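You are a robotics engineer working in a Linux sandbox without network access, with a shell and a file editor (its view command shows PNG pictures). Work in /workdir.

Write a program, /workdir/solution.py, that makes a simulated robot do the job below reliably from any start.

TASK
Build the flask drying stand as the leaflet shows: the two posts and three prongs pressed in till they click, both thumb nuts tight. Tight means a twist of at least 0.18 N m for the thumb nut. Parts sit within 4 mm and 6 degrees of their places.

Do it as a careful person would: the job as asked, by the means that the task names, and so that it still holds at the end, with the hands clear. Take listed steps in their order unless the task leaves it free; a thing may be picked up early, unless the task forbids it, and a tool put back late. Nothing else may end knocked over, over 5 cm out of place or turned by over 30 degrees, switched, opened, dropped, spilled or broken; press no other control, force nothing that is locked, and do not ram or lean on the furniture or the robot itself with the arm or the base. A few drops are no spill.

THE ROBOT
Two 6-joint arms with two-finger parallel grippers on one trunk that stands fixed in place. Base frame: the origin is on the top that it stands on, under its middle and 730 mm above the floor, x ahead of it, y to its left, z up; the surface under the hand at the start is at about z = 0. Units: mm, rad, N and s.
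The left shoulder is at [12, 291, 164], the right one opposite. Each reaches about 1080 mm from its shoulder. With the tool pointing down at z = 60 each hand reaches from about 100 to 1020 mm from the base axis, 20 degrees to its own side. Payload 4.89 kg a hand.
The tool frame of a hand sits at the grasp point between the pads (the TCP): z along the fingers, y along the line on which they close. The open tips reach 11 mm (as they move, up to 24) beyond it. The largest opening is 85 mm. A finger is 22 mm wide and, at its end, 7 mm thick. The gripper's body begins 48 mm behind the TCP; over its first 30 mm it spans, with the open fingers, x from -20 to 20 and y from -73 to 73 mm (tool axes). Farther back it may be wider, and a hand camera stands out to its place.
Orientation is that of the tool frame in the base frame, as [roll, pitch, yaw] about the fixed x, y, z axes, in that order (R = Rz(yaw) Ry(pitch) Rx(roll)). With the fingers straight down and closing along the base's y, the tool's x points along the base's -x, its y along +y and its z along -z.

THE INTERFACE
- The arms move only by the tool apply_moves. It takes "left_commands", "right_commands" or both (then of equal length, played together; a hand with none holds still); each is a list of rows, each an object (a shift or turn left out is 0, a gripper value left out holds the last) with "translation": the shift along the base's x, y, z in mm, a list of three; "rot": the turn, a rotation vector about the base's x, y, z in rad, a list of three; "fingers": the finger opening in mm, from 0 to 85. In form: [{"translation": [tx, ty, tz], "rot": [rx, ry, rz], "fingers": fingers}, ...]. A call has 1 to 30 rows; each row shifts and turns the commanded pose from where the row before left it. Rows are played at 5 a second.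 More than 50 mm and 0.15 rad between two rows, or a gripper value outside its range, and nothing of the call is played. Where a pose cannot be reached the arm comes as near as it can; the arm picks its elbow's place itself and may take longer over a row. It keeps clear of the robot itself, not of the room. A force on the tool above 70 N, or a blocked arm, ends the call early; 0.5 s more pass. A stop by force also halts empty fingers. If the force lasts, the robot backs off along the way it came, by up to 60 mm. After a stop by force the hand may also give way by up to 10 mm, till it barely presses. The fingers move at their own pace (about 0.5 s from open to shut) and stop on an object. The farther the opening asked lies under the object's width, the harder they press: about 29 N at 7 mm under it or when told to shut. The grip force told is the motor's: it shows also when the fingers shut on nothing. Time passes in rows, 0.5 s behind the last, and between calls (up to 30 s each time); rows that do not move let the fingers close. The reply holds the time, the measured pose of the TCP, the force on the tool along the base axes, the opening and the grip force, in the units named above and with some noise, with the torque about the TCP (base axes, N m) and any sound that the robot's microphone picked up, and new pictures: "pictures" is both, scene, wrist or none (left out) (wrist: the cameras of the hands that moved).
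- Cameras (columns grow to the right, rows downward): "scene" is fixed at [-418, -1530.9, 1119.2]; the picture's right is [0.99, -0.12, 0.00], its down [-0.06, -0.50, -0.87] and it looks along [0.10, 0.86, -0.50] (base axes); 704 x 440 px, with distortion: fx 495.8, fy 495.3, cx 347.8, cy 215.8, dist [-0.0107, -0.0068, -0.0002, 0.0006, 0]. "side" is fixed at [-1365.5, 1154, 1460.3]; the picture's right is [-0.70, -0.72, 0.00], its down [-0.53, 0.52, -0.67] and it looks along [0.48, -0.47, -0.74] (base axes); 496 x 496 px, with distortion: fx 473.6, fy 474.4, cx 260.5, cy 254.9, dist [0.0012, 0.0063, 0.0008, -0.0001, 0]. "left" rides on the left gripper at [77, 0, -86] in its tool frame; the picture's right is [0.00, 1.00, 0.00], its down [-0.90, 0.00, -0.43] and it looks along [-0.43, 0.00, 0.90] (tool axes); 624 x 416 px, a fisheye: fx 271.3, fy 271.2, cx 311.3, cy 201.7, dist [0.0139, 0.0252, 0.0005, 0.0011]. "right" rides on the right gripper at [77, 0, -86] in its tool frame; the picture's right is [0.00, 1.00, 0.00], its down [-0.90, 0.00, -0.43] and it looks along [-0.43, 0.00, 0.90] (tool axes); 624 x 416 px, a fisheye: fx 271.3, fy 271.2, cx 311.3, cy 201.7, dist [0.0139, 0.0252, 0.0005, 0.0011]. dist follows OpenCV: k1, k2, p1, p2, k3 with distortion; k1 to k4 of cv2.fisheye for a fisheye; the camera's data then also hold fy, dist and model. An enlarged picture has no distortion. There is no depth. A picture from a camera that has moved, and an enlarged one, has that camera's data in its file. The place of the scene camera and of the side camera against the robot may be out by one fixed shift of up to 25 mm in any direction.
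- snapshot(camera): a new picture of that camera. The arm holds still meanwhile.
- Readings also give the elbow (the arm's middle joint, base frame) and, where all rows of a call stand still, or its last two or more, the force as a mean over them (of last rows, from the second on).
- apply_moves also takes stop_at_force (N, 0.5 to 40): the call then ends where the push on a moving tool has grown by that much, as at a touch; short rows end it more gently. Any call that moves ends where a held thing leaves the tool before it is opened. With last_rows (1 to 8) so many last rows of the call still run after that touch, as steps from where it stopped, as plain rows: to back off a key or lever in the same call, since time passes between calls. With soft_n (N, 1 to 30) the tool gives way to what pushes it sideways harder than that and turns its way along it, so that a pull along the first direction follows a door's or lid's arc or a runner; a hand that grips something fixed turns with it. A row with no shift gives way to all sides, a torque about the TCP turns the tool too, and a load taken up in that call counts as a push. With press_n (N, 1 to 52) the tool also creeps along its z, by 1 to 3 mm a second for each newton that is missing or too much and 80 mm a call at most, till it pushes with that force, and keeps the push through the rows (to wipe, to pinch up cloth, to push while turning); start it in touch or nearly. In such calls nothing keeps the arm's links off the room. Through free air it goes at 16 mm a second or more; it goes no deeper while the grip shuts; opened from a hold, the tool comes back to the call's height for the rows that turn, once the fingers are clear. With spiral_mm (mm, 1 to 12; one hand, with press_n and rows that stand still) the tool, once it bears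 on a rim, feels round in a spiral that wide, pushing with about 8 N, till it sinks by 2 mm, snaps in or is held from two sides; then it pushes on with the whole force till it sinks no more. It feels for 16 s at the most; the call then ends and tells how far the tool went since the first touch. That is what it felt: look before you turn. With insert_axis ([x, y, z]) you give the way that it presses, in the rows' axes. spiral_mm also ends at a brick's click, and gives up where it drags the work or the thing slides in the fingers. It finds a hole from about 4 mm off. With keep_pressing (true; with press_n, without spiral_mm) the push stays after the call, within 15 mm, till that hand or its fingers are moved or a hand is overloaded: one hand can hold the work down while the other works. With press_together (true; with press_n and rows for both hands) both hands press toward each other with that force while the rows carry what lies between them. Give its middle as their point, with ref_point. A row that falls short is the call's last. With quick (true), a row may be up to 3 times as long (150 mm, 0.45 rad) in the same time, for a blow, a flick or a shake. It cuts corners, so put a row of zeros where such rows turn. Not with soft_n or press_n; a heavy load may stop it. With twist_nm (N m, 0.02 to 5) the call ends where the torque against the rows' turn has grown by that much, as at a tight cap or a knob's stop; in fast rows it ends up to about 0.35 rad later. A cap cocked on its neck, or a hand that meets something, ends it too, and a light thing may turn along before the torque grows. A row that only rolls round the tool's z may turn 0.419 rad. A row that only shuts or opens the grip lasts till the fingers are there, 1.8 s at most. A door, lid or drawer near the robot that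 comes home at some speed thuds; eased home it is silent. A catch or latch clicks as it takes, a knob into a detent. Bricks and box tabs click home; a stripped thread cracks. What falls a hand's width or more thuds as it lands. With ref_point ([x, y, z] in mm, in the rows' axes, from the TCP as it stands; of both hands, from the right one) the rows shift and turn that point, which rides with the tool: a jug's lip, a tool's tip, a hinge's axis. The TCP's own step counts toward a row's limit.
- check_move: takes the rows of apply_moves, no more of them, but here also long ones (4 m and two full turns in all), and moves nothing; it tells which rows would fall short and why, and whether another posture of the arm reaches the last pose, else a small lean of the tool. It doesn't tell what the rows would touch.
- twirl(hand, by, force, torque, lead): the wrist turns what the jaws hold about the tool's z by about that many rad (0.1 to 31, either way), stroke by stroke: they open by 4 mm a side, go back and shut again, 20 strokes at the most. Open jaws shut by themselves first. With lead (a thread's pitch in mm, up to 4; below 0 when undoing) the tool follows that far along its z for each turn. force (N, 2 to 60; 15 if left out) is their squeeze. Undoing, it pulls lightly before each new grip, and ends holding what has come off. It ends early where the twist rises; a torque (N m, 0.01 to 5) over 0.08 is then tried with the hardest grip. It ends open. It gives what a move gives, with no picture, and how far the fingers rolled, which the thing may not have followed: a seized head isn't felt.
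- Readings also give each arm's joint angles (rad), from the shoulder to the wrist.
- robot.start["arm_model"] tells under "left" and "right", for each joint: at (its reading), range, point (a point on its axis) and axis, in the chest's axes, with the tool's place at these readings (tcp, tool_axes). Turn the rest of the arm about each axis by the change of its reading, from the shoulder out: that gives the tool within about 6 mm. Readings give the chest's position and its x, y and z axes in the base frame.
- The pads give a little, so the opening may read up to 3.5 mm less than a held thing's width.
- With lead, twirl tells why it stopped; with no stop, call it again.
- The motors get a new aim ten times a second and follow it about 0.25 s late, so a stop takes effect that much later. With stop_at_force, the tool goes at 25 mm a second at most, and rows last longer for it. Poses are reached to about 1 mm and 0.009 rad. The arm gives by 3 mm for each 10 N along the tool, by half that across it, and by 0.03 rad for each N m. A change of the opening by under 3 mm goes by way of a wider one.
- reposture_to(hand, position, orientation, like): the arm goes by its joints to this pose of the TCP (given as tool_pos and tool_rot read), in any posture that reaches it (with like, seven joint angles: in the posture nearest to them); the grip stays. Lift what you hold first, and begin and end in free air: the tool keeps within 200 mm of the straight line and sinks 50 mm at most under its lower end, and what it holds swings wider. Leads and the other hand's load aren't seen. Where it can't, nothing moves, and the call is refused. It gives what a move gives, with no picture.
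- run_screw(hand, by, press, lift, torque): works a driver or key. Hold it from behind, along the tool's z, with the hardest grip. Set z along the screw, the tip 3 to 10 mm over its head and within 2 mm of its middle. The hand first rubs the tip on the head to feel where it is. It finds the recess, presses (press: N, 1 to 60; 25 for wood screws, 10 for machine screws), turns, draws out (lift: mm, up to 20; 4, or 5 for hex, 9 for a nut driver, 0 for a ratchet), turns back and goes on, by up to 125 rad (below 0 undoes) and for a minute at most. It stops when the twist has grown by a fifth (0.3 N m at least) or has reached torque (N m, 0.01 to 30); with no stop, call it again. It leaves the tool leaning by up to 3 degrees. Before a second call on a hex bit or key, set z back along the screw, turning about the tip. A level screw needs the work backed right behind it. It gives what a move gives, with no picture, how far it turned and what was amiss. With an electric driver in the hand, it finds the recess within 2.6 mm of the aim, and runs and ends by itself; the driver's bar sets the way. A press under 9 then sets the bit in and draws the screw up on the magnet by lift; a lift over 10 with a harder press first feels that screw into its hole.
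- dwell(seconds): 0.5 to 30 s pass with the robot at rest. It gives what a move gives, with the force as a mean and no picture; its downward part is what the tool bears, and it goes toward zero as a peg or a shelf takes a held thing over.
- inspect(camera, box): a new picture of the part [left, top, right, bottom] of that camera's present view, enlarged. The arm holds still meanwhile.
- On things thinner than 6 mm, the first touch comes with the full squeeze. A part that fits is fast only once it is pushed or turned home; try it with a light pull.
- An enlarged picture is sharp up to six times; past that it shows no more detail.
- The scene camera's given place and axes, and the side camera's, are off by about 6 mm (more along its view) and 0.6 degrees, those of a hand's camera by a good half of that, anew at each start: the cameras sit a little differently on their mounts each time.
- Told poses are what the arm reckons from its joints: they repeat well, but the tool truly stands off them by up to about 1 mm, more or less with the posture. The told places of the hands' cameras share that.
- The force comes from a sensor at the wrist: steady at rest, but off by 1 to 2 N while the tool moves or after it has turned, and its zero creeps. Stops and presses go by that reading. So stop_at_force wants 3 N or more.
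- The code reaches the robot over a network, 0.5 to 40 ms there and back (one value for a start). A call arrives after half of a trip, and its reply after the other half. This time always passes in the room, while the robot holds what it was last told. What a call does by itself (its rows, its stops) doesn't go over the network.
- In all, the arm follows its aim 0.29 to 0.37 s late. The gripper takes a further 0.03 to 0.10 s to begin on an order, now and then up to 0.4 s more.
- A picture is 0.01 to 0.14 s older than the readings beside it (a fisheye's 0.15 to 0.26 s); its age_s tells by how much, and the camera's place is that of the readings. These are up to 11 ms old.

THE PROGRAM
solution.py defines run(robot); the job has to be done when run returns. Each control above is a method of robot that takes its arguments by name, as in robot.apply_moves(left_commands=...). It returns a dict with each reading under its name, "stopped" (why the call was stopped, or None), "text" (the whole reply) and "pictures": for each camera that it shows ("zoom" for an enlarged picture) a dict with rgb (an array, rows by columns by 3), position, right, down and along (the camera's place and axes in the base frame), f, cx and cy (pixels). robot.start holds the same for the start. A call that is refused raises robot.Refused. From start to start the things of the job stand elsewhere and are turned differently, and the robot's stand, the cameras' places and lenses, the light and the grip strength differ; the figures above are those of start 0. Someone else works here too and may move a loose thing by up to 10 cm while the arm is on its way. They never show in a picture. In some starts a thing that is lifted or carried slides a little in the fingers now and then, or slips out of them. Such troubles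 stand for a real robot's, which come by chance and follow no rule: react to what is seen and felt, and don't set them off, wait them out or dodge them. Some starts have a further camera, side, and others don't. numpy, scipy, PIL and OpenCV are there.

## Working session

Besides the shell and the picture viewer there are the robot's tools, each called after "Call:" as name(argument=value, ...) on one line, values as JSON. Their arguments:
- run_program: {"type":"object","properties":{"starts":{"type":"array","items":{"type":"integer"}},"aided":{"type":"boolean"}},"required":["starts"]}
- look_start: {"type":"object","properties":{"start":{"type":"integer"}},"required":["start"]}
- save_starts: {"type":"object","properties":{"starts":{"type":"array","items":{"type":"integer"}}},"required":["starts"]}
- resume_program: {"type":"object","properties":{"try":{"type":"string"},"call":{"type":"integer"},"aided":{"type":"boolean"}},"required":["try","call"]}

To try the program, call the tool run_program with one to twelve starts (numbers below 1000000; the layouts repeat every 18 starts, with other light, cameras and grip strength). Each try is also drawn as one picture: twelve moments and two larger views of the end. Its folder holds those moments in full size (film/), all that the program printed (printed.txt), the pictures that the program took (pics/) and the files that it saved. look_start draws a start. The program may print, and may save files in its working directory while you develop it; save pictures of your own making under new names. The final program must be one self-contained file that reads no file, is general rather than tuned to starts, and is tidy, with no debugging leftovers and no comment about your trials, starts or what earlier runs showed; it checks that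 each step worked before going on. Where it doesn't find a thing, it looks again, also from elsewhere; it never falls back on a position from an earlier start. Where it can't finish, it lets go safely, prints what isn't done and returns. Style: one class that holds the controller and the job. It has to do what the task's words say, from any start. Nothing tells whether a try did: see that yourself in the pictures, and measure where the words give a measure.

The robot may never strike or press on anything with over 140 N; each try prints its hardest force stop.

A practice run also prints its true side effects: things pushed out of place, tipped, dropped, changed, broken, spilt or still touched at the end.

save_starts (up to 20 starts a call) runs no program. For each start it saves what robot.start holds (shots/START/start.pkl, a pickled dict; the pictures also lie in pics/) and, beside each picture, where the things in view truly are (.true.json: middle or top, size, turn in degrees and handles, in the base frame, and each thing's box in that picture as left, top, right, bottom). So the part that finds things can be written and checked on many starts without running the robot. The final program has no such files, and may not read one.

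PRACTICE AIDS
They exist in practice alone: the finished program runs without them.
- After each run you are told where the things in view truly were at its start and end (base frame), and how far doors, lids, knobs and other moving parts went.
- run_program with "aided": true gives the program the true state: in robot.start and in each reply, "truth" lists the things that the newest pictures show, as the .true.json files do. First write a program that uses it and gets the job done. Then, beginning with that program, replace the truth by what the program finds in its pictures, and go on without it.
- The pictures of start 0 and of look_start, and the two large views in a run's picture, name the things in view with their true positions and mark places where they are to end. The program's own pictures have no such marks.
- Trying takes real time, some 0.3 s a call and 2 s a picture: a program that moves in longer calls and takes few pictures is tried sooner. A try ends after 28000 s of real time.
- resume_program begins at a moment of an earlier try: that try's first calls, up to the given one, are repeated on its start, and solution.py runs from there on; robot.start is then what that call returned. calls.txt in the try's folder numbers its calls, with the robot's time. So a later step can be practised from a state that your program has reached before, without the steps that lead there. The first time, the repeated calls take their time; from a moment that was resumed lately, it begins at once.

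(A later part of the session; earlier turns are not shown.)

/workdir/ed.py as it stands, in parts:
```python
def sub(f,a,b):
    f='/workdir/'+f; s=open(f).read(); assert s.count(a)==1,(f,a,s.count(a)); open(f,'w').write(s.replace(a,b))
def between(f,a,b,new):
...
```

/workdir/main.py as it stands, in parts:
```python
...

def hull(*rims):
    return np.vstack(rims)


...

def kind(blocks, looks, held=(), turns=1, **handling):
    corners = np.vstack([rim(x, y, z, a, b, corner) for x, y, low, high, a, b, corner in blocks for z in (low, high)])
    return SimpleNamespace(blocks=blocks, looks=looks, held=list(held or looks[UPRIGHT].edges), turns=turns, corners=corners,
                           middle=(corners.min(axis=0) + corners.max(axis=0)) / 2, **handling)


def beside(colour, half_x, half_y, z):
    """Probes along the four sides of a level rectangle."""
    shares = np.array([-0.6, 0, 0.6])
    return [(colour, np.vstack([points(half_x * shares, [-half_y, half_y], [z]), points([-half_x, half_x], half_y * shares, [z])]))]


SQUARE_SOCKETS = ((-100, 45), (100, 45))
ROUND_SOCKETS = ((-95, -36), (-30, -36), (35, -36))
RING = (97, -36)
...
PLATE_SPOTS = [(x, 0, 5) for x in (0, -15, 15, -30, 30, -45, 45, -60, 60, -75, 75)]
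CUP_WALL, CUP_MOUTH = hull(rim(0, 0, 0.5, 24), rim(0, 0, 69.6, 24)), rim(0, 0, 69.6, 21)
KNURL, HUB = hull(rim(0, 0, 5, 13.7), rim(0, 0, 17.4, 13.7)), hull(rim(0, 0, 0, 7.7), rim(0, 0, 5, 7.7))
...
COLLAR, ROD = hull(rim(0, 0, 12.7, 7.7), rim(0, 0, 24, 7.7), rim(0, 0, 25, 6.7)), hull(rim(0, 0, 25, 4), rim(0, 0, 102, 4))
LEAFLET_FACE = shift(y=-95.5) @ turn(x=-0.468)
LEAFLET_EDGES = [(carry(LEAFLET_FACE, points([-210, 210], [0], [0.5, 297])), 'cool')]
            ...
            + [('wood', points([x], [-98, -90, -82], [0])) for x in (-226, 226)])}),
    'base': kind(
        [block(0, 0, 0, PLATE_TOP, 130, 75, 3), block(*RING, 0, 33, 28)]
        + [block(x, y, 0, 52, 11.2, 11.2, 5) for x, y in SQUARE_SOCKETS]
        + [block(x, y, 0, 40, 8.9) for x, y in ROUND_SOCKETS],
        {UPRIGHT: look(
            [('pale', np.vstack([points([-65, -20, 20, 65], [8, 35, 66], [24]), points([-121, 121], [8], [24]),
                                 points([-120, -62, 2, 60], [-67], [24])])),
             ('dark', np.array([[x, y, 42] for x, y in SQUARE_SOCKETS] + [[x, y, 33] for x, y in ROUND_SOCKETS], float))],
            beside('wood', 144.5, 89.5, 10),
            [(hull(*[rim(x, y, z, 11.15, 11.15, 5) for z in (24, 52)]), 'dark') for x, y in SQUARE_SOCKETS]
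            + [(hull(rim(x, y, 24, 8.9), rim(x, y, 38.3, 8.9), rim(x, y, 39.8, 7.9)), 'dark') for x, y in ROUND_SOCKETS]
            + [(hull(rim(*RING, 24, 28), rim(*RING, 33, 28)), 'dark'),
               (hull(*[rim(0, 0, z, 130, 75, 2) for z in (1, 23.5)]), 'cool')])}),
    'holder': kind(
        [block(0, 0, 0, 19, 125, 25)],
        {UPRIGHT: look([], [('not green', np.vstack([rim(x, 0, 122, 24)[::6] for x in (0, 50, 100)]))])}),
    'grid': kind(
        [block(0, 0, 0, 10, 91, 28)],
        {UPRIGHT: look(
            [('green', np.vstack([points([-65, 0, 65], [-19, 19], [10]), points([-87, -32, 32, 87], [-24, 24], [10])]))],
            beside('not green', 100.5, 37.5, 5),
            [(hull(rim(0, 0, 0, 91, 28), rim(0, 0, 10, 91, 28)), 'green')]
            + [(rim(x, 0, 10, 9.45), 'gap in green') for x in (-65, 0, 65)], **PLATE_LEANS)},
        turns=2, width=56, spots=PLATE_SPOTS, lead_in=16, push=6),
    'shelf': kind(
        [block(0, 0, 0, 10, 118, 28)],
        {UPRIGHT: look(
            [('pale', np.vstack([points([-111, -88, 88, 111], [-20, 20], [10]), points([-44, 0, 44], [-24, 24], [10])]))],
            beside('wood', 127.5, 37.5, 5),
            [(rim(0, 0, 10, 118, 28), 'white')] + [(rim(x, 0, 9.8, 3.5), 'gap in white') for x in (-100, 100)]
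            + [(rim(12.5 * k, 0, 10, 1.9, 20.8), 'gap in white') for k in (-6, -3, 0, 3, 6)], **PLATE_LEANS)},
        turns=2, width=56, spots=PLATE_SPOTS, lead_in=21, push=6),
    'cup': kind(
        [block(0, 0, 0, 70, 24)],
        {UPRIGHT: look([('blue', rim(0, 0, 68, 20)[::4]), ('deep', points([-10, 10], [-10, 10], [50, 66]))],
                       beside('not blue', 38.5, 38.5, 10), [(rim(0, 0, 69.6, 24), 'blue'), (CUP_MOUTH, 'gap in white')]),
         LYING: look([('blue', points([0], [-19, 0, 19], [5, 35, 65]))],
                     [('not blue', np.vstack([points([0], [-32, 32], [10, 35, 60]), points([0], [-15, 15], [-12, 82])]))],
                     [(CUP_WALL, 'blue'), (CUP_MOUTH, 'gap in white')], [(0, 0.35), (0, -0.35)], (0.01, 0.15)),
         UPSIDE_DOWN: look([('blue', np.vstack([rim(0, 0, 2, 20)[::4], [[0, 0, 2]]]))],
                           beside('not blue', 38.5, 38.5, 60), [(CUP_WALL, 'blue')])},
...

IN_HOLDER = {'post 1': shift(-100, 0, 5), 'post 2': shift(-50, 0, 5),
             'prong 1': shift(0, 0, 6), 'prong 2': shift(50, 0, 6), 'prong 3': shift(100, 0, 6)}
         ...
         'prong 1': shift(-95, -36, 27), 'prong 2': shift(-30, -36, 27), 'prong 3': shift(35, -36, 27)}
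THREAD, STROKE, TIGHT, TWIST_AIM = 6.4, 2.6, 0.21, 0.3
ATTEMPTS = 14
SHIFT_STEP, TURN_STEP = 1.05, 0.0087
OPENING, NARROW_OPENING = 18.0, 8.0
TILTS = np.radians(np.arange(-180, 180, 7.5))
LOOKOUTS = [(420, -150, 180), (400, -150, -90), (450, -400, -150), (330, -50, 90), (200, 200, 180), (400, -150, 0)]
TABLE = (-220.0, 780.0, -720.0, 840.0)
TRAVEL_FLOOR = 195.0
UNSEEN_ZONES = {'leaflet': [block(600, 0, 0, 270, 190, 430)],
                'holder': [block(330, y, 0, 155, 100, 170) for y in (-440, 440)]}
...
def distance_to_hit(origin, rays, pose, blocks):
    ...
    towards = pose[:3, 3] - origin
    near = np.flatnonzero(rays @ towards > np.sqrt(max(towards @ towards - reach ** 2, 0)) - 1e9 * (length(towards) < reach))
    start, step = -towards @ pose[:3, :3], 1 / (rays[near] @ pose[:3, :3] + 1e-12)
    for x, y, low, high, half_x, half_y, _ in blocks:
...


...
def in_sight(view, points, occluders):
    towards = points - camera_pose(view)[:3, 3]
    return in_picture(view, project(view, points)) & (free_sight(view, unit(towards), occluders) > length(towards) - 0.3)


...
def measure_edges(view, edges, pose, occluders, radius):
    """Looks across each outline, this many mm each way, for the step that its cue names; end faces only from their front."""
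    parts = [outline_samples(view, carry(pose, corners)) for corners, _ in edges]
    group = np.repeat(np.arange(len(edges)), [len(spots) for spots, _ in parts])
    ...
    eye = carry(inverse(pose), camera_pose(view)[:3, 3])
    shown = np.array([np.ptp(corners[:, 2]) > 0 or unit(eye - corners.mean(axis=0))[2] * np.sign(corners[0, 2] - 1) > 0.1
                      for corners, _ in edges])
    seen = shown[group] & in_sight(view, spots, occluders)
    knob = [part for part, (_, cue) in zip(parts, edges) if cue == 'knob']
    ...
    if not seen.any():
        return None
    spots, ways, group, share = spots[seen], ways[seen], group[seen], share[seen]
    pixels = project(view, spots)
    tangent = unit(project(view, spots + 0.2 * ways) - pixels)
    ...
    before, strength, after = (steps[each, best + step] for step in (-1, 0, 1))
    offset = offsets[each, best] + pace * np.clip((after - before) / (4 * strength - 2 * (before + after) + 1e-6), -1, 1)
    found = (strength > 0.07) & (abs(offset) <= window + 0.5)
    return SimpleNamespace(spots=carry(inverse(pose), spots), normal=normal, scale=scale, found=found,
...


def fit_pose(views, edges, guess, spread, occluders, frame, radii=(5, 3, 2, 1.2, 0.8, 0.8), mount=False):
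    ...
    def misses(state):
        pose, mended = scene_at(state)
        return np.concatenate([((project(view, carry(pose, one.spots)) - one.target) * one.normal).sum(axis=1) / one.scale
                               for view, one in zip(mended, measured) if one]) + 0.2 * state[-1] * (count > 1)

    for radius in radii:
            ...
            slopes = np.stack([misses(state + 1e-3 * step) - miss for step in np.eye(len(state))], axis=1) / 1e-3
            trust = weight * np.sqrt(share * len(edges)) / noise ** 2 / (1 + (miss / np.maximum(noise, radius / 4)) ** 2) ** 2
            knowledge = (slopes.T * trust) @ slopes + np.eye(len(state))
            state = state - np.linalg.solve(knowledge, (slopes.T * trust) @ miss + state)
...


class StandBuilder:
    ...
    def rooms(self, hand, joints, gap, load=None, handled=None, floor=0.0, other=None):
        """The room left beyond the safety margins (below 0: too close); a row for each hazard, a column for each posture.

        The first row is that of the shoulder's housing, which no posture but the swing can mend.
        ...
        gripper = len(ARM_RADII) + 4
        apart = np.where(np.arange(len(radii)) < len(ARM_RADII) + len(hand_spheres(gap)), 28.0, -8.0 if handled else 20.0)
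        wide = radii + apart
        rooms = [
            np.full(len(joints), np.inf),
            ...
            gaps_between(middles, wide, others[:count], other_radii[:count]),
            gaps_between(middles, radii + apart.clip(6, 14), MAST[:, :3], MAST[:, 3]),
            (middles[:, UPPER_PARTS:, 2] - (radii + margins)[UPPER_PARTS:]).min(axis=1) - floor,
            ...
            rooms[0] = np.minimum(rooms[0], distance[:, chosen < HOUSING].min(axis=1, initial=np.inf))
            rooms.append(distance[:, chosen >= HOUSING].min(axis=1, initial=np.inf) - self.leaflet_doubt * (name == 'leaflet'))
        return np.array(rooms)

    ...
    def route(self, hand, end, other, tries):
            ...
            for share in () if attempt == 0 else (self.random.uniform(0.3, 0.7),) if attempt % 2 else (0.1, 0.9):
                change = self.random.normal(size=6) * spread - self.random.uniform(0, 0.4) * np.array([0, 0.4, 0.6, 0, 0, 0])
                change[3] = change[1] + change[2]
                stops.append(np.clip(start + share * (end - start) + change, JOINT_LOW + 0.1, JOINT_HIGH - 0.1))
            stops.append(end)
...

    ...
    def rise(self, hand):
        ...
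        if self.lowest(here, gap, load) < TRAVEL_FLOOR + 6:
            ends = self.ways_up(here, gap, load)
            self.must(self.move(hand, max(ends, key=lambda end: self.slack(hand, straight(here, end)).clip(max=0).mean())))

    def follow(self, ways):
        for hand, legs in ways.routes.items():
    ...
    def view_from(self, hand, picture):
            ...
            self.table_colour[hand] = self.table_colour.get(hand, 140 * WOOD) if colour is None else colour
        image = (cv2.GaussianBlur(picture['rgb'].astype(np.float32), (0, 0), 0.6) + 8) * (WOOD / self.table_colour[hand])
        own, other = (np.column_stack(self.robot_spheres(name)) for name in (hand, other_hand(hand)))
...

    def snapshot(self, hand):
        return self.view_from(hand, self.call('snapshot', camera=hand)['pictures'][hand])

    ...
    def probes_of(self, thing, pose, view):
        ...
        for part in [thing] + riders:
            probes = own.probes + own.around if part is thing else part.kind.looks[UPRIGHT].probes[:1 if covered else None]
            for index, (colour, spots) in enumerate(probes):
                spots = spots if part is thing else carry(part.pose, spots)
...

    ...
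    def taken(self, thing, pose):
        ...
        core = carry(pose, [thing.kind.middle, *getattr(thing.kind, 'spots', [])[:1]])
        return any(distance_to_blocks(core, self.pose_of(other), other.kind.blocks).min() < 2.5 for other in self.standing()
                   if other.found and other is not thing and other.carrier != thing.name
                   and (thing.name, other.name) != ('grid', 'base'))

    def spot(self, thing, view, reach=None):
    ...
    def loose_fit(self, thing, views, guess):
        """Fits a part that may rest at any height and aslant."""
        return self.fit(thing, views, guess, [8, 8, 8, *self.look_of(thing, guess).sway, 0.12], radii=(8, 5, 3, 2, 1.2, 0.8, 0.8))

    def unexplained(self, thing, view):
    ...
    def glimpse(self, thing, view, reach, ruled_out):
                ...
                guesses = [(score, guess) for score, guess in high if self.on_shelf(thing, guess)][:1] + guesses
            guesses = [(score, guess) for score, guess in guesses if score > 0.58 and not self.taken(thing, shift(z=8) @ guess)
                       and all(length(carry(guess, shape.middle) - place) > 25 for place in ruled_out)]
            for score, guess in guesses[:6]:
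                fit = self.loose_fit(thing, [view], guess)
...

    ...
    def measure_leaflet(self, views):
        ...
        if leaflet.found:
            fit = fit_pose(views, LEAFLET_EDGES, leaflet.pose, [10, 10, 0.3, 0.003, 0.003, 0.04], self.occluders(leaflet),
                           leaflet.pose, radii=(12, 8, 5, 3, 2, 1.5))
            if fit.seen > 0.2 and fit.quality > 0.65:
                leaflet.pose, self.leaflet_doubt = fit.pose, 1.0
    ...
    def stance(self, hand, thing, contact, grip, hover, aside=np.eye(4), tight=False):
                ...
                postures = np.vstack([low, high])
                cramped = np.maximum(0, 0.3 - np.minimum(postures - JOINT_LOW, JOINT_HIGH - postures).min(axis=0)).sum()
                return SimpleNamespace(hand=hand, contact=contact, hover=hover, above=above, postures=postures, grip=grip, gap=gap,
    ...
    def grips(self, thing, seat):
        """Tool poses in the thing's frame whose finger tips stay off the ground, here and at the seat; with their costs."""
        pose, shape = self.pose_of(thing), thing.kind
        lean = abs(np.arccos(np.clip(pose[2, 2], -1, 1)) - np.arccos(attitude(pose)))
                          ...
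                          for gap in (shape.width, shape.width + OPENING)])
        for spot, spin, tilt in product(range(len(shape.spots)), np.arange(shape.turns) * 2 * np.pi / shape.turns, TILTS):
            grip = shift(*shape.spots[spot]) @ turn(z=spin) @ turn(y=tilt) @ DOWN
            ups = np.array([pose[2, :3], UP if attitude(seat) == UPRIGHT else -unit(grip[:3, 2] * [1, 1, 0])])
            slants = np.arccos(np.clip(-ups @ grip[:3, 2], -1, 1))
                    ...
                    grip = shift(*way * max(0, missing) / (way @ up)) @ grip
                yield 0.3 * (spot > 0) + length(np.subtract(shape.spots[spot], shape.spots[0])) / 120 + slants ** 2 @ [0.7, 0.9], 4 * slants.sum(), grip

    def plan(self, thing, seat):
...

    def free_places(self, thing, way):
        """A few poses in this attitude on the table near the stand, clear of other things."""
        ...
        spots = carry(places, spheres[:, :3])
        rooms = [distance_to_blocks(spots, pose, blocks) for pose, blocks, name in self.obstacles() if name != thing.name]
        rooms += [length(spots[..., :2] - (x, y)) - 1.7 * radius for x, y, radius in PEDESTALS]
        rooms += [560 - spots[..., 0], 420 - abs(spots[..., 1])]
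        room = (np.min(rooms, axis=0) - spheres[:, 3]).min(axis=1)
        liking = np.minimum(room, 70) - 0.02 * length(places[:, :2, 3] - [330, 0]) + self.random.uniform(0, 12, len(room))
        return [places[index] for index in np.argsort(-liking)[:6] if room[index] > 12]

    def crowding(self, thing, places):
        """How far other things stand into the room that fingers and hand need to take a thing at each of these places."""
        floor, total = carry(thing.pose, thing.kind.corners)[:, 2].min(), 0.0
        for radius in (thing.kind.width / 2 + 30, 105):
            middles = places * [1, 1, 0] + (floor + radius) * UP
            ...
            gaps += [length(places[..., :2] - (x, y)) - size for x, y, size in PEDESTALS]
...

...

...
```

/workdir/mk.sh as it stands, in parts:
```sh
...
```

```bash
cd /workdir; cat > /tmp/tidy1.py <<'E'
import sys; sys.path.insert(0,'/workdir')
from ed import *
# ---- parts
between(B,"def kind(blocks","SQUARE_SOCKETS =",'''def kind(blocks, looks, held=(), turns=1, **handling):
    corners = np.vstack([rim(x, y, z, a, b, corner) for x, y, low, high, a, b, corner in blocks for z in (low, high)])
    return SimpleNamespace(blocks=blocks, looks=looks, held=list(held or looks[UPRIGHT].edges), turns=turns,
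                           corners=corners, middle=(corners.min(axis=0) + corners.max(axis=0)) / 2, **handling)


def beside(colour, half_x, half_y, z):
    """Probes along the four sides of a level rectangle."""
    shares = np.array([-0.6, 0, 0.6])
    return [(colour, joined(points(half_x * shares, [-half_y, half_y], [z]),
                            points([-half_x, half_x], half_y * shares, [z])))]


''')
sub(B,'''def hull(*rims):
    return np.vstack(rims)
''','''def joined(*groups):
    return np.vstack(groups)
''')
between(B,"CUP_WALL, CUP_MOUTH =","LEAFLET_FACE =",'''CUP_WALL = joined(rim(0, 0, 0.5, 24), rim(0, 0, 69.6, 24))
CUP_MOUTH = rim(0, 0, 69.6, 21)
KNURL = joined(rim(0, 0, 5, 13.7), rim(0, 0, 17.4, 13.7))
HUB = joined(rim(0, 0, 0, 7.7), rim(0, 0, 5, 7.7))
STUD = joined(rim(0, 0, 125, 2.9), rim(0, 0, 144.5, 2.9), rim(0, 0, 146, 2))
PRONG_TIP = joined(rim(0, 0, 102, 6.5), *[rim(0, 0, 124.5 + 4 * np.sin(angle), 2.5 + 4 * np.cos(angle))
                                          for angle in np.linspace(0, np.pi / 2, 5)])
COLLAR = joined(rim(0, 0, 12.7, 7.7), rim(0, 0, 24, 7.7), rim(0, 0, 25, 6.7))
ROD = joined(rim(0, 0, 25, 4), rim(0, 0, 102, 4))
''')
between(B,"    'base': kind(","IN_HOLDER =","""    'base': kind(
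        [block(0, 0, 0, PLATE_TOP, 130, 75, 3), block(*RING, 0, 33, 28)]
        + [block(x, y, 0, 52, 11.2, 11.2, 5) for x, y in SQUARE_SOCKETS]
        + [block(x, y, 0, 40, 8.9) for x, y in ROUND_SOCKETS],
        {UPRIGHT: look(
            [('pale', joined(points([-65, -20, 20, 65], [8, 35, 66], [24]), points([-121, 121], [8], [24]),
                             points([-120, -62, 2, 60], [-67], [24]))),
             ('dark', joined([(x, y, 42.0) for x, y in SQUARE_SOCKETS], [(x, y, 33.0) for x, y in ROUND_SOCKETS]))],
            beside('wood', 144.5, 89.5, 10),
            [(joined(*[rim(x, y, z, 11.15, 11.15, 5) for z in (24, 52)]), 'dark') for x, y in SQUARE_SOCKETS]
            + [(joined(rim(x, y, 24, 8.9), rim(x, y, 38.3, 8.9), rim(x, y, 39.8, 7.9)), 'dark')
               for x, y in ROUND_SOCKETS]
            + [(joined(rim(*RING, 24, 28), rim(*RING, 33, 28)), 'dark'),
               (joined(*[rim(0, 0, z, 130, 75, 2) for z in (1, 23.5)]), 'cool')])}),
    'holder': kind(
        [block(0, 0, 0, 19, 125, 25)],
        {UPRIGHT: look([], [('not green', joined(*[rim(x, 0, 122, 24)[::6] for x in (0, 50, 100)]))])}),
    'grid': kind(
        [block(0, 0, 0, 10, 91, 28)],
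        {UPRIGHT: look(
            [('green', joined(points([-65, 0, 65], [-19, 19], [10]), points([-87, -32, 32, 87], [-24, 24], [10])))],
            beside('not green', 100.5, 37.5, 5),
            [(joined(rim(0, 0, 0, 91, 28), rim(0, 0, 10, 91, 28)), 'green')]
            + [(rim(x, 0, 10, 9.45), 'gap in green') for x in (-65, 0, 65)], **PLATE_LEANS)},
        turns=2, width=56, spots=PLATE_SPOTS, lead_in=16, push=6),
    'shelf': kind(
        [block(0, 0, 0, 10, 118, 28)],
        {UPRIGHT: look(
            [('pale', joined(points([-111, -88, 88, 111], [-20, 20], [10]), points([-44, 0, 44], [-24, 24], [10])))],
            beside('wood', 127.5, 37.5, 5),
            [(rim(0, 0, 10, 118, 28), 'white')] + [(rim(x, 0, 9.8, 3.5), 'gap in white') for x in (-100, 100)]
            + [(rim(12.5 * k, 0, 10, 1.9, 20.8), 'gap in white') for k in (-6, -3, 0, 3, 6)], **PLATE_LEANS)},
        turns=2, width=56, spots=PLATE_SPOTS, lead_in=21, push=6),
    'cup': kind(
        [block(0, 0, 0, 70, 24)],
        {UPRIGHT: look(
            [('blue', rim(0, 0, 68, 20)[::4]), ('deep', points([-10, 10], [-10, 10], [50, 66]))],
            beside('not blue', 38.5, 38.5, 10),
            [(rim(0, 0, 69.6, 24), 'blue'), (CUP_MOUTH, 'gap in white')]),
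         LYING: look(
            [('blue', points([0], [-19, 0, 19], [5, 35, 65]))],
            [('not blue', joined(points([0], [-32, 32], [10, 35, 60]), points([0], [-15, 15], [-12, 82])))],
            [(CUP_WALL, 'blue'), (CUP_MOUTH, 'gap in white')], [(0, 0.35), (0, -0.35)], (0.01, 0.15)),
         UPSIDE_DOWN: look(
            [('blue', joined(rim(0, 0, 2, 20)[::4], (0, 0, 2)))],
            beside('not blue', 38.5, 38.5, 60),
            [(CUP_WALL, 'blue')])},
        [(rim(0, 0, 69.6, 24), 'blue'), (CUP_MOUTH, 'gap in white'), (CUP_WALL, 'blue')],
        turns=12, width=48, spots=[(0, 0, 60), (0, 0, 40)], lead_in=9, push=6),
    'nut': kind(
        [block(0, 0, 0, 18, 14)],
        {UPRIGHT: look(
            [('black', joined(rim(0, 0, 11, 10)[::6], (0, 0, 11)))],
            beside('not black', 24, 24, 9),
            [(KNURL, 'knob')]),
         LYING: look(
            [('black', joined(points([0], [-11, 0, 11], [8, 15]), points([0], [-4, 4], [2])))],
            [('not black', joined(points([0], [-20, 20], [5, 14]), points([0], [-9, 0, 9], [-6, 24])))],
            [(KNURL, 'knob'), (HUB, 'knob')]),
         UPSIDE_DOWN: look(
            [('black', joined(rim(0, 0, 11, 10)[::6], (0, 0, 11)))],
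            beside('not black', 24, 24, 9),
            [(KNURL, 'knob'), (HUB, 'knob'), (rim(0, 0, 0, 3.4), 'hole')])},
        turns=12, width=28, spots=[(0, 0, 10)], lead_in=5, push=5),
    'post': kind(
        [block(0, 0, 0, 125, 7, 7, 1), block(0, 0, 125, 146, 3)],
        {UPRIGHT: look(
            [('steel', joined(points([-4, 4], [-4, 4], [125]), (0, 0, 132)))],
            beside('wood', 17, 17, 125),
            [(rim(0, 0, 125, 7, 7, 1), 'cool'), (np.maximum(STUD, [-3, -3, 131]), None)],
            [(0, 0.3), (0.3, 0)], (0.12, 0.12)),
         LYING: look(
            [('steel', points([-7], [-3, 3], [6, 35, 63, 90, 119])), ('steel', points([0], [0], [131, 136, 141]))],
            [('wood', joined(points([-3], [-16, 16], [15, 45, 75, 105]), points([0], [-9, 9], [135, 143]),
                             points([0], [-3, 3], [-9])))],
            [(points([-7], [-6.5, 6.5], [0.5, 124.5]), 'cool'), (STUD, None)],
            [(0, 0.21), (0, -0.21)], (0.04, 0.12))},
        [(rim(0, 0, 125, 7, 7, 1), None), (STUD, None), (joined(rim(0, 0, 0, 7, 7, 1), rim(0, 0, 125, 7, 7, 1)), None)],
        turns=4, width=14, spots=[(0, 0, 110), (0, 0, 85), (0, 0, 60), (0, 0, 20)], lead_in=28, push=12),
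    'prong': kind(
        [block(0, 0, 0, 102, 4), block(0, 0, 12.7, 25, 7.7), block(0, 0, 102, 128.5, 6.5)],
        {UPRIGHT: look(
            [('green', points([0], [0], [110, 116, 122])), ('dark', rim(0, 0, 20, 5)[::8])],
            [('not green', rim(0, 0, 116, 24)[::6])],
            [(PRONG_TIP, 'green'), (COLLAR, 'dark')], [(0, 0.28)], (0.12, 0.12)),
         LYING: look(
            [('green', points([0], [-3, 3], [107, 115, 123])), ('dark', points([0], [-3, 3], [16, 22])),
             ('steel', points([0], [0], range(35, 96, 15)))],
            [],
            [(PRONG_TIP, 'green'), (COLLAR, 'dark'), (ROD, None)], [(0, 0.2), (0, -0.2)], (0.01, 0.12))},
        [(PRONG_TIP, None), (COLLAR, None), (ROD, None)],
        turns=12, width=13.5, spots=[(0, 0, 122), (0, 0, 130), (0, 0, 18)], lead_in=13, push=10),
}

""")
sub(B,'''THREAD, STROKE, TIGHT, TWIST_AIM = 6.4, 2.6, 0.21, 0.3
ATTEMPTS = 14
SHIFT_STEP, TURN_STEP = 1.05, 0.0087
OPENING, NARROW_OPENING = 18.0, 8.0
''','''THREAD = 6.4                            # height above the shelf at which a nut meets its thread
STROKE = 2.6                            # longest roll of the wrist in one stroke
TIGHT, TWIST_AIM = 0.21, 0.3            # N m: what a nut must have borne, and what is aimed at
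ATTEMPTS = 14                           # goes at one step
SHIFT_STEP, TURN_STEP = 1.05, 0.0087    # the least steps that the arm makes
OPENING, NARROW_OPENING = 18.0, 8.0     # how much wider than a part the fingers open
''')
sub(B,'''TRAVEL_FLOOR = 195.0
''','''TRAVEL_FLOOR = 195.0                    # hand and load travel above this height
''')
# ---- vision
sub(V,'''    near = np.flatnonzero(rays @ towards > np.sqrt(max(towards @ towards - reach ** 2, 0)) - 1e9 * (length(towards) < reach))
''','''    grazing = np.sqrt(towards @ towards - reach ** 2) if length(towards) > reach + 1e-6 else -np.inf
    near = np.flatnonzero(rays @ towards > grazing)
''')
sub(V,'''    return in_picture(view, project(view, points)) & (free_sight(view, unit(towards), occluders) > length(towards) - 0.3)
''','''    unhidden = free_sight(view, unit(towards), occluders) > length(towards) - 0.3
    return in_picture(view, project(view, points)) & unhidden
''')
sub(V,'''    """Looks across each outline, this many mm each way, for the step that its cue names; end faces only from their front."""
''','''    """Looks across each outline, this many mm each way, for the step that its cue names.

    The outline of an end face counts only from the face's front.
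    """
''')
sub(V,'''    shown = np.array([np.ptp(corners[:, 2]) > 0 or unit(eye - corners.mean(axis=0))[2] * np.sign(corners[0, 2] - 1) > 0.1
                      for corners, _ in edges])
''','''    shown = np.array([np.ptp(ring[:, 2]) > 0 or unit(eye - ring.mean(axis=0))[2] * np.sign(ring[0, 2] - 1) > 0.1
                      for ring, _ in edges])
''')
sub(V,'''    offset = offsets[each, best] + pace * np.clip((after - before) / (4 * strength - 2 * (before + after) + 1e-6), -1, 1)
''','''    vertex = np.clip((after - before) / (4 * strength - 2 * (before + after) + 1e-6), -1, 1)
    offset = offsets[each, best] + pace * vertex
''')
sub(V,'''        return np.concatenate([((project(view, carry(pose, one.spots)) - one.target) * one.normal).sum(axis=1) / one.scale
                               for view, one in zip(mended, measured) if one]) + 0.2 * state[-1] * (count > 1)
''','''        across = [((project(view, carry(pose, one.spots)) - one.target) * one.normal).sum(axis=1) / one.scale
                  for view, one in zip(mended, measured) if one]
        return np.concatenate(across) + 0.2 * state[-1] * (count > 1)
''')
sub(V,'''            trust = weight * np.sqrt(share * len(edges)) / noise ** 2 / (1 + (miss / np.maximum(noise, radius / 4)) ** 2) ** 2
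''','''            outlying = 1 + (miss / np.maximum(noise, radius / 4)) ** 2
            trust = weight * np.sqrt(share * len(edges)) / noise ** 2 / outlying ** 2
''')
# ---- motion
sub(C,'''        """The room left beyond the safety margins (below 0: too close); a row for each hazard, a column for each posture.
''','''        """The room beyond the safety margins (below 0: too close); a row for each hazard, a column for each posture.
''')
sub(C,'''        apart = np.where(np.arange(len(radii)) < len(ARM_RADII) + len(hand_spheres(gap)), 28.0, -8.0 if handled else 20.0)
        wide = radii + apart
''','''        own = np.arange(len(radii)) < len(ARM_RADII) + len(hand_spheres(gap))
        berth = np.where(own, 28.0, -8.0 if handled else 20.0)
        wide = radii + berth
''')
sub(C,"radii + apart.clip(6, 14)","radii + berth.clip(6, 14)")
sub(C,'''            rooms.append(distance[:, chosen >= HOUSING].min(axis=1, initial=np.inf) - self.leaflet_doubt * (name == 'leaflet'))
''','''            doubt = self.leaflet_doubt if name == 'leaflet' else 0.0
            rooms.append(distance[:, chosen >= HOUSING].min(axis=1, initial=np.inf) - doubt)
''')
sub(C,'''                change = self.random.normal(size=6) * spread - self.random.uniform(0, 0.4) * np.array([0, 0.4, 0.6, 0, 0, 0])
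''','''                change = self.random.normal(size=6) * spread
                change[1:3] -= self.random.uniform(0, 0.4) * np.array([0.4, 0.6])
''')
sub(C,'''            ends = self.ways_up(here, gap, load)
            self.must(self.move(hand, max(ends, key=lambda end: self.slack(hand, straight(here, end)).clip(max=0).mean())))
''','''            ends = self.ways_up(here, gap, load)
            rooms = [self.slack(hand, straight(here, end)).clip(max=0).mean() for end in ends]
            self.must(self.move(hand, ends[np.argmax(rooms)]))
''')
# ---- see
between(D,"        image = (cv2.Gaussian","    def snapshot",'''        smooth = cv2.GaussianBlur(picture['rgb'].astype(np.float32), (0, 0), 0.6)
        image = (smooth + 8) * (WOOD / self.table_colour[hand])
        own, other = (np.column_stack(self.robot_spheres(name)) for name in (hand, other_hand(hand)))
        return SimpleNamespace(
            hand=hand, told=told, tool=self.tool(hand), error=self.mount_error[hand],
            focal=np.array([picture['f'], picture.get('fy', picture['f'])]),
            centre=np.array([picture['cx'], picture['cy']]), lens=picture['dist'] if fisheye else None,
            image=image, size=image.shape[:2], colours=colour_maps(image) if fisheye else None, blind=(),
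            spheres=np.vstack([own[:WRIST_PARTS], other, MAST]) + [0, 0, 0, 4], fingers=finger_blocks(self.gap(hand)))

''')
sub(D,'''            probes = own.probes + own.around if part is thing else part.kind.looks[UPRIGHT].probes[:1 if covered else None]
''','''            if part is thing:
                probes = own.probes + own.around
            else:
                probes = part.kind.looks[UPRIGHT].probes[:1 if covered else None]
''')
# ---- find
sub(E_,'''        return any(distance_to_blocks(core, self.pose_of(other), other.kind.blocks).min() < 2.5 for other in self.standing()
                   if other.found and other is not thing and other.carrier != thing.name
''','''        return any(distance_to_blocks(core, self.pose_of(other), other.kind.blocks).min() < 2.5
                   for other in self.standing()
                   if other.found and other is not thing and other.carrier != thing.name
''')
sub(E_,'''        return self.fit(thing, views, guess, [8, 8, 8, *self.look_of(thing, guess).sway, 0.12], radii=(8, 5, 3, 2, 1.2, 0.8, 0.8))
''','''        spread = [8, 8, 8, *self.look_of(thing, guess).sway, 0.12]
        return self.fit(thing, views, guess, spread, radii=(8, 5, 3, 2, 1.2, 0.8, 0.8))
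''')
sub(E_,'''            guesses = [(score, guess) for score, guess in guesses if score > 0.58 and not self.taken(thing, shift(z=8) @ guess)
''','''            guesses = [(score, guess) for score, guess in guesses
                       if score > 0.58 and not self.taken(thing, shift(z=8) @ guess)
''')
sub(E_,'''            fit = fit_pose(views, LEAFLET_EDGES, leaflet.pose, [10, 10, 0.3, 0.003, 0.003, 0.04], self.occluders(leaflet),
                           leaflet.pose, radii=(12, 8, 5, 3, 2, 1.5))
''','''            fit = fit_pose(views, LEAFLET_EDGES, leaflet.pose, [10, 10, 0.3, 0.003, 0.003, 0.04],
                           self.occluders(leaflet), leaflet.pose, radii=(12, 8, 5, 3, 2, 1.5))
''')
# ---- plan
between(F,"                cramped = np.maximum","        return None\n\n    def way_out",'''                leeway = np.minimum(postures - JOINT_LOW, JOINT_HIGH - postures).min(axis=0)
                slant = np.arccos(np.clip(-contact[2, 2], -1, 1))
                return SimpleNamespace(hand=hand, contact=contact, hover=hover, above=above, postures=postures,
                                       grip=grip, gap=gap,
                                       cost=4 * slant + 2 * np.maximum(0, 0.3 - leeway).sum() + 3 * tight)
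''')
sub(F,'''        """Tool poses in the thing's frame whose finger tips stay off the ground, here and at the seat; with their costs."""
''','''        """Tool poses in the thing's frame whose finger tips stay off the ground, here and at the seat.

        Each comes with its own cost and the least that its stances can cost.
        """
''')
sub(F,'''        for spot, spin, tilt in product(range(len(shape.spots)), np.arange(shape.turns) * 2 * np.pi / shape.turns, TILTS):
            grip = shift(*shape.spots[spot]) @ turn(z=spin) @ turn(y=tilt) @ DOWN
''','''        for spot, spin, tilt in product(shape.spots, np.arange(shape.turns) * 2 * np.pi / shape.turns, TILTS):
            grip = shift(*spot) @ turn(z=spin) @ turn(y=tilt) @ DOWN
''')
sub(F,'''                yield 0.3 * (spot > 0) + length(np.subtract(shape.spots[spot], shape.spots[0])) / 120 + slants ** 2 @ [0.7, 0.9], 4 * slants.sum(), grip
''','''                astray = length(np.subtract(spot, shape.spots[0]))
                yield 0.3 * (astray > 0) + astray / 120 + slants ** 2 @ [0.7, 0.9], 4 * slants.sum(), grip
''')
sub(F,'''        rooms = [distance_to_blocks(spots, pose, blocks) for pose, blocks, name in self.obstacles() if name != thing.name]
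''','''        rooms = self.distances(spots, thing)
''')
sub(F,'''        liking = np.minimum(room, 70) - 0.02 * length(places[:, :2, 3] - [330, 0]) + self.random.uniform(0, 12, len(room))
''','''        liking = np.minimum(room, 70) - 0.02 * length(places[:, :2, 3] - [330, 0])
        liking += self.random.uniform(0, 12, len(room))
''')
sub(F,'''    def free_places(self''','''    def distances(self, spots, thing):
        """For each obstacle but this thing, how far the points are from it."""
        return [distance_to_blocks(spots, pose, blocks)
                for pose, blocks, name in self.obstacles() if name != thing.name]

    def free_places(self''')
sub(F,'''        """How far other things stand into the room that fingers and hand need to take a thing at each of these places."""
''','''        """How far other things stand into the room that fingers and hand need to take a thing at these places."""
''')
sub(F,'''            gaps = [distance_to_blocks(middles, pose, blocks) for pose, blocks, name in self.obstacles() if name != thing.name]
''','''            gaps = self.distances(middles, thing)
''')
sub(F,'''        shape, found = thing.kind, []
        frame, corners, spots = heading(shape, thing.pose), carry(thing.pose, shape.corners), carry(thing.pose, shape.spots)
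''','''        shape, frame, found = thing.kind, heading(thing.kind, thing.pose), []
        corners, spots = carry(thing.pose, shape.corners), carry(thing.pose, shape.spots)
''')
sub(F,'''            return min((distance_to_blocks(spheres[:, :3] + travel, pose, blocks) - spheres[:, 3]).min()
                       for pose, blocks, name in self.obstacles() if name != thing.name)
''','''            return np.min(np.array(self.distances(spheres[:, :3] + travel, thing)) - spheres[:, 3])
''')
sub(F,'''            for offset, slant in product(np.linspace((face @ across).min() - 4, (face @ across).max() + 4, 5), (-0.45, 0, 0.45)):
''','''            offsets = np.linspace((face @ across).min() - 4, (face @ across).max() + 4, 5)
            for offset, slant in product(offsets, (-0.45, 0, 0.45)):
''')
sub(F,'''                    found.append(SimpleNamespace(point=point, outward=outward, way=way, stroke=stroke, drift=stroke * drift,
                                                 gain=gain + self.random.uniform(0, 5) - 6 * abs(slant)))
''','''                    gain += self.random.uniform(0, 5) - 6 * abs(slant)
                    found.append(SimpleNamespace(point=point, outward=outward, way=way, stroke=stroke,
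                                                 drift=stroke * drift, gain=gain))
''')
sub(F,'''        poses = []
        for tilt, spin, distance in product((0, 0.3, -0.3, 0.6, -0.6), np.arange(4) * np.pi / 2, (11, 14, 18, 24)):
            pose = turn(z=np.arctan2(push.outward[1], push.outward[0]) + spin) @ turn(y=tilt) @ DOWN @ shift(z=-finger_reach(0))
''','''        poses, yaw = [], np.arctan2(push.outward[1], push.outward[0])
        for tilt, spin, distance in product((0, 0.3, -0.3, 0.6, -0.6), np.arange(4) * np.pi / 2, (11, 14, 18, 24)):
            pose = turn(z=yaw + spin) @ turn(y=tilt) @ DOWN @ shift(z=-finger_reach(0))
''')
# ---- job
sub(G,'''        """Goes down till the tool has gone that deep or meets that force; tells whether it met it."""
''','''        """Goes gently against the way up till the tool has gone that far or meets that force; tells if it met it."""
''')
sub(G,'''        """Measures how a thing sits between the pads, also if it has slid or swivelled; tells whether it shows there."""
''','''        """Measures how a thing sits between the pads, also if it has slid or swivelled; tells whether it shows."""
''')
sub(G,'''        guesses += [pads @ turn(y=way * angle) @ inverse(pads) @ pose for angle in (0.1, 0.2, 0.3, 0.45, 0.6) for way in (-1, 1)]
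''','''        guesses += [pads @ turn(y=way * angle) @ inverse(pads) @ pose
                    for angle, way in product((0.1, 0.2, 0.3, 0.45, 0.6), (-1, 1))]
''')
sub(G,'''        """Carries the held thing to high above a seat; gives the stance for setting it down, or None if there is none."""
''','''        """Carries the held thing to high above a seat; gives the stance for setting it down, or None."""
''')
sub(G,'''            if length((contact - stance.contact)[:3, 3]) < 35 and length(rotation_between(contact, stance.contact)) < 0.1:
''','''            travel, twist = (contact - stance.contact)[:3, 3], rotation_between(contact, stance.contact)
            if length(travel) < 35 and length(twist) < 0.1:
''')
E
cp main.py /tmp/main_before.py; python3 /tmp/tidy1.py && ./mk.sh && awk 'length>120{print FILENAME":"FNR":"$0}' src/*.py; grep -n "hull(" src/*.py *.py | grep -v "^main\|^solution" | head -5
python3 - <<'E'
import importlib.util,numpy as np
from types import SimpleNamespace
def load(p):
    sp=importlib.util.spec_from_file_location('m',p); m=importlib.util.module_from_spec(sp); sp.loader.exec_module(m); return m
a,b=load('/tmp/main_before.py'),load('/workdir/main.py')
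def eq(x,y,p):
    if isinstance(x,SimpleNamespace): return eq(vars(x),vars(y),p)
    if isinstance(x,dict): assert list(x)==list(y) or set(x)==set(y),p; [eq(x[k],y[k],p+[k]) for k in x]; return
    if isinstance(x,np.ndarray): assert x.shape==y.shape and np.allclose(x,y) and x.dtype==y.dtype,p; return
    if isinstance(x,(list,tuple)): assert len(x)==len(y),p; [eq(u,v,p+[i]) for i,(u,v) in enumerate(zip(x,y))]; return
    assert x==y,p
eq(a.KINDS,b.KINDS,[]); print('same')
E
```

```text
2074 solution.py
b1.py:8:top=rim(0,0,125,7,7,1); stud=hull(rim(0, 0, 131, 2.9), rim(0, 0, 144.5, 2.9), rim(0, 0, 146, 2)); stud2=hull(rim(0, 0, 125, 2.9), rim(0, 0, 144.5, 2.9), rim(0, 0, 146, 2)); body=hull(rim(0, 0, 0, 7, 7, 1), top); foot=hull(rim(0,0,0,7,7,1),rim(0,0,1,7,7,1))
b4.py:3:collar=hull(rim(0, 0, 12.7, 7.7), rim(0, 0, 24, 7.7), rim(0, 0, 25, 6.7)); rod=hull(rim(0,0,25,4),rim(0,0,102,4))
b4.py:4:rod2=hull(rim(0,0,25,3.8),rim(0,0,102,3.8))
same
```

```bash
cd /workdir; python3 - <<'E'
from ed import *
sub(G,"except (RuntimeError, self.robot.Refused) as setback:","except (RuntimeError, ValueError, self.robot.Refused) as setback:")
E
./mk.sh; (python3 fk.py 0 > /tmp/fk0b.txt 2>&1 &) ; python3 fk.py 1 > /tmp/fk1b.txt 2>&1; sleep 15; cat /tmp/fk0b.txt /tmp/fk1b.txt | cut -c1-100; cd /tmp/sm; python3 sm.py 2>&1 | tail -1; cd /workdir; python3 gl.py 0 022 cup,post,shelf,grid | head -20
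```

```text
2074 solution.py
0 [] rows 931 8s [-1.8  -0.25  1.6 ] [-1.2  -0.25  1.6 ]
2 ['nut 1 r t23 x0 gap290 aside', 'prong 3 r t15 x0 gap549'] rows 787 18s [-2.3  0.3  0.7] [-1.2  -0
4 ['grid r t0 x-60 gap102', 'cup l t0 x0 gap71'] rows 981 8s [-1.8  -0.25  1.6 ] [-1.2  -0.25  1.6 ]
6 [] rows 1060 9s [-1.8  -0.25  1.6 ] [-1.2  -0.25  1.6 ]
8 ['grid r t0 x-75 gap90'] rows 928 9s [-1.8  -0.25  1.6 ] [-1.2  -0.25  1.6 ]
10 ['nut 1 l t15 x0 gap71 aside'] rows 969 9s [-1.2  -0.25  1.6 ] [-2.75  0.3   0.7 ]
12 ['nut 1 l t0 x0 gap85'] rows 1131 8s [-1.2  -0.25  1.6 ] [-2.75  0.3   0.7 ]
14 ['grid r t0 x45 gap93'] rows 937 8s [-1.8  -0.25  1.6 ] [-1.2  -0.25  1.6 ]
16 [] rows 921 9s [-1.8  -0.25  1.6 ] [-1.2  -0.25  1.6 ]
1 [] rows 935 10s [-1.8  -0.25  1.6 ] [-1.2  -0.25  1.6 ]
3 [] rows 929 10s [-1.8  -0.25  1.6 ] [-1.2  -0.25  1.6 ]
5 ['shelf l t0 x-60 gap432'] rows 896 11s [-1.8  -0.25  1.6 ] [-1.2  -0.25  1.6 ]
7 ['nut 1 l t0 x0 gap82'] rows 858 9s [-1.2  -0.25  1.6 ] [-2.75  0.3   0.7 ]
9 ['grid r t0 x30 gap91', 'nut 2 l t8 x0 gap403 aside'] rows 961 12s [-1.2  -0.25  1.6 ] [-2.3  0.3 
11 ['nut 1 l t15 x0 gap65 aside'] rows 960 8s [-1.8  -0.25  1.6 ] [-1.2  -0.25  1.6 ]
13 [] rows 904 10s [-1.8  -0.25  1.6 ] [-1.2  -0.25  1.6 ]
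15 ['grid l t8 x-45 gap359'] rows 946 9s [ 0.4  -0.25  1.6 ] [-2.75 -0.25  1.6 ]
17 ['grid r t0 x0 gap78'] rows 873 9s [-1.8  -0.25  1.6 ] [-1.2  -0.25  1.6 ]

ok  66 cup 134 true [178.0, 20.0, 59.0] 76 got (array([180.,  20.,  59.]), 0) 1s
BAD 66 post 1 196 true [263.0, 99.0, 31.0] 90 got (array([258., 142.,  22.]), 0) 2s
ok  66 post 1 212 true [263.0, 99.0, 31.0] 90 got (array([260., 127.,  46.]), 0) 2s
ok  68 grid 72 true [180.0, 335.0, 5.0] 0 got (array([180., 336.,   5.]), 1) 2s
ok  68 cup 136 true [530.0, -127.0, 24.0] 90 got (array([ 531., -127.,   24.]), 0) 2s
ok  68 post 1 170 true [353.0, -164.0, 17.0] 102 got (array([ 360., -163.,   18.]), 0) 2s
ok  68 post 2 253 true [413.0, -219.0, 78.0] 0 got (array([ 411., -225.,   96.]), 1) 2s
ok  68 shelf 319 true [452.0, 138.0, 5.0] 180 got (array([452., 140.,   5.]), 1) 2s
ok  70 grid 70 true [144.0, 306.0, 5.0] 0 got (array([141., 309.,   5.]), 1) 2s
BAD 70 post 2 216 true [411.0, -380.0, 26.0] 90 got (array([ 423., -265.,   96.]), 1) 2s
ok  70 post 2 232 true [411.0, -380.0, 26.0] 90 got (array([ 408., -356.,   22.]), 0) 2s
ok  72 post 1 131 true [378.0, -186.0, 78.0] 0 got (array([ 376., -187.,   73.]), 1) 2s
ok  74 cup 108 true [177.0, -268.0, 24.0] 90 got (array([ 174., -265.,   24.]), 0) 2s
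ok  74 shelf 221 true [375.0, 88.0, 5.0] 0 got (array([374.,  90.,   5.]), 1) 2s
ok  76 cup 109 true [245.0, -262.0, 24.0] 90 got (array([ 244., -263.,   24.]), 0) 2s
ok  76 post 1 178 true [281.0, -119.0, 73.0] 0 got (array([ 274., -116.,   97.]), 1) 2s
ok  76 post 1 195 true [281.0, -119.0, 73.0] 0 got (array([ 280., -118.,   73.]), 1) 2s
```

```bash
cd /tmp/sm; python3 sm.py 2>&1 | tail -4; cd /workdir; rm -rf src_v6; cp -r src src_v6
```

```text
    if f.n>3: raise KeyError('enough')
              ^^^^^^^^^^^^^^^^^^^^^^^^
KeyError: 'enough'
```

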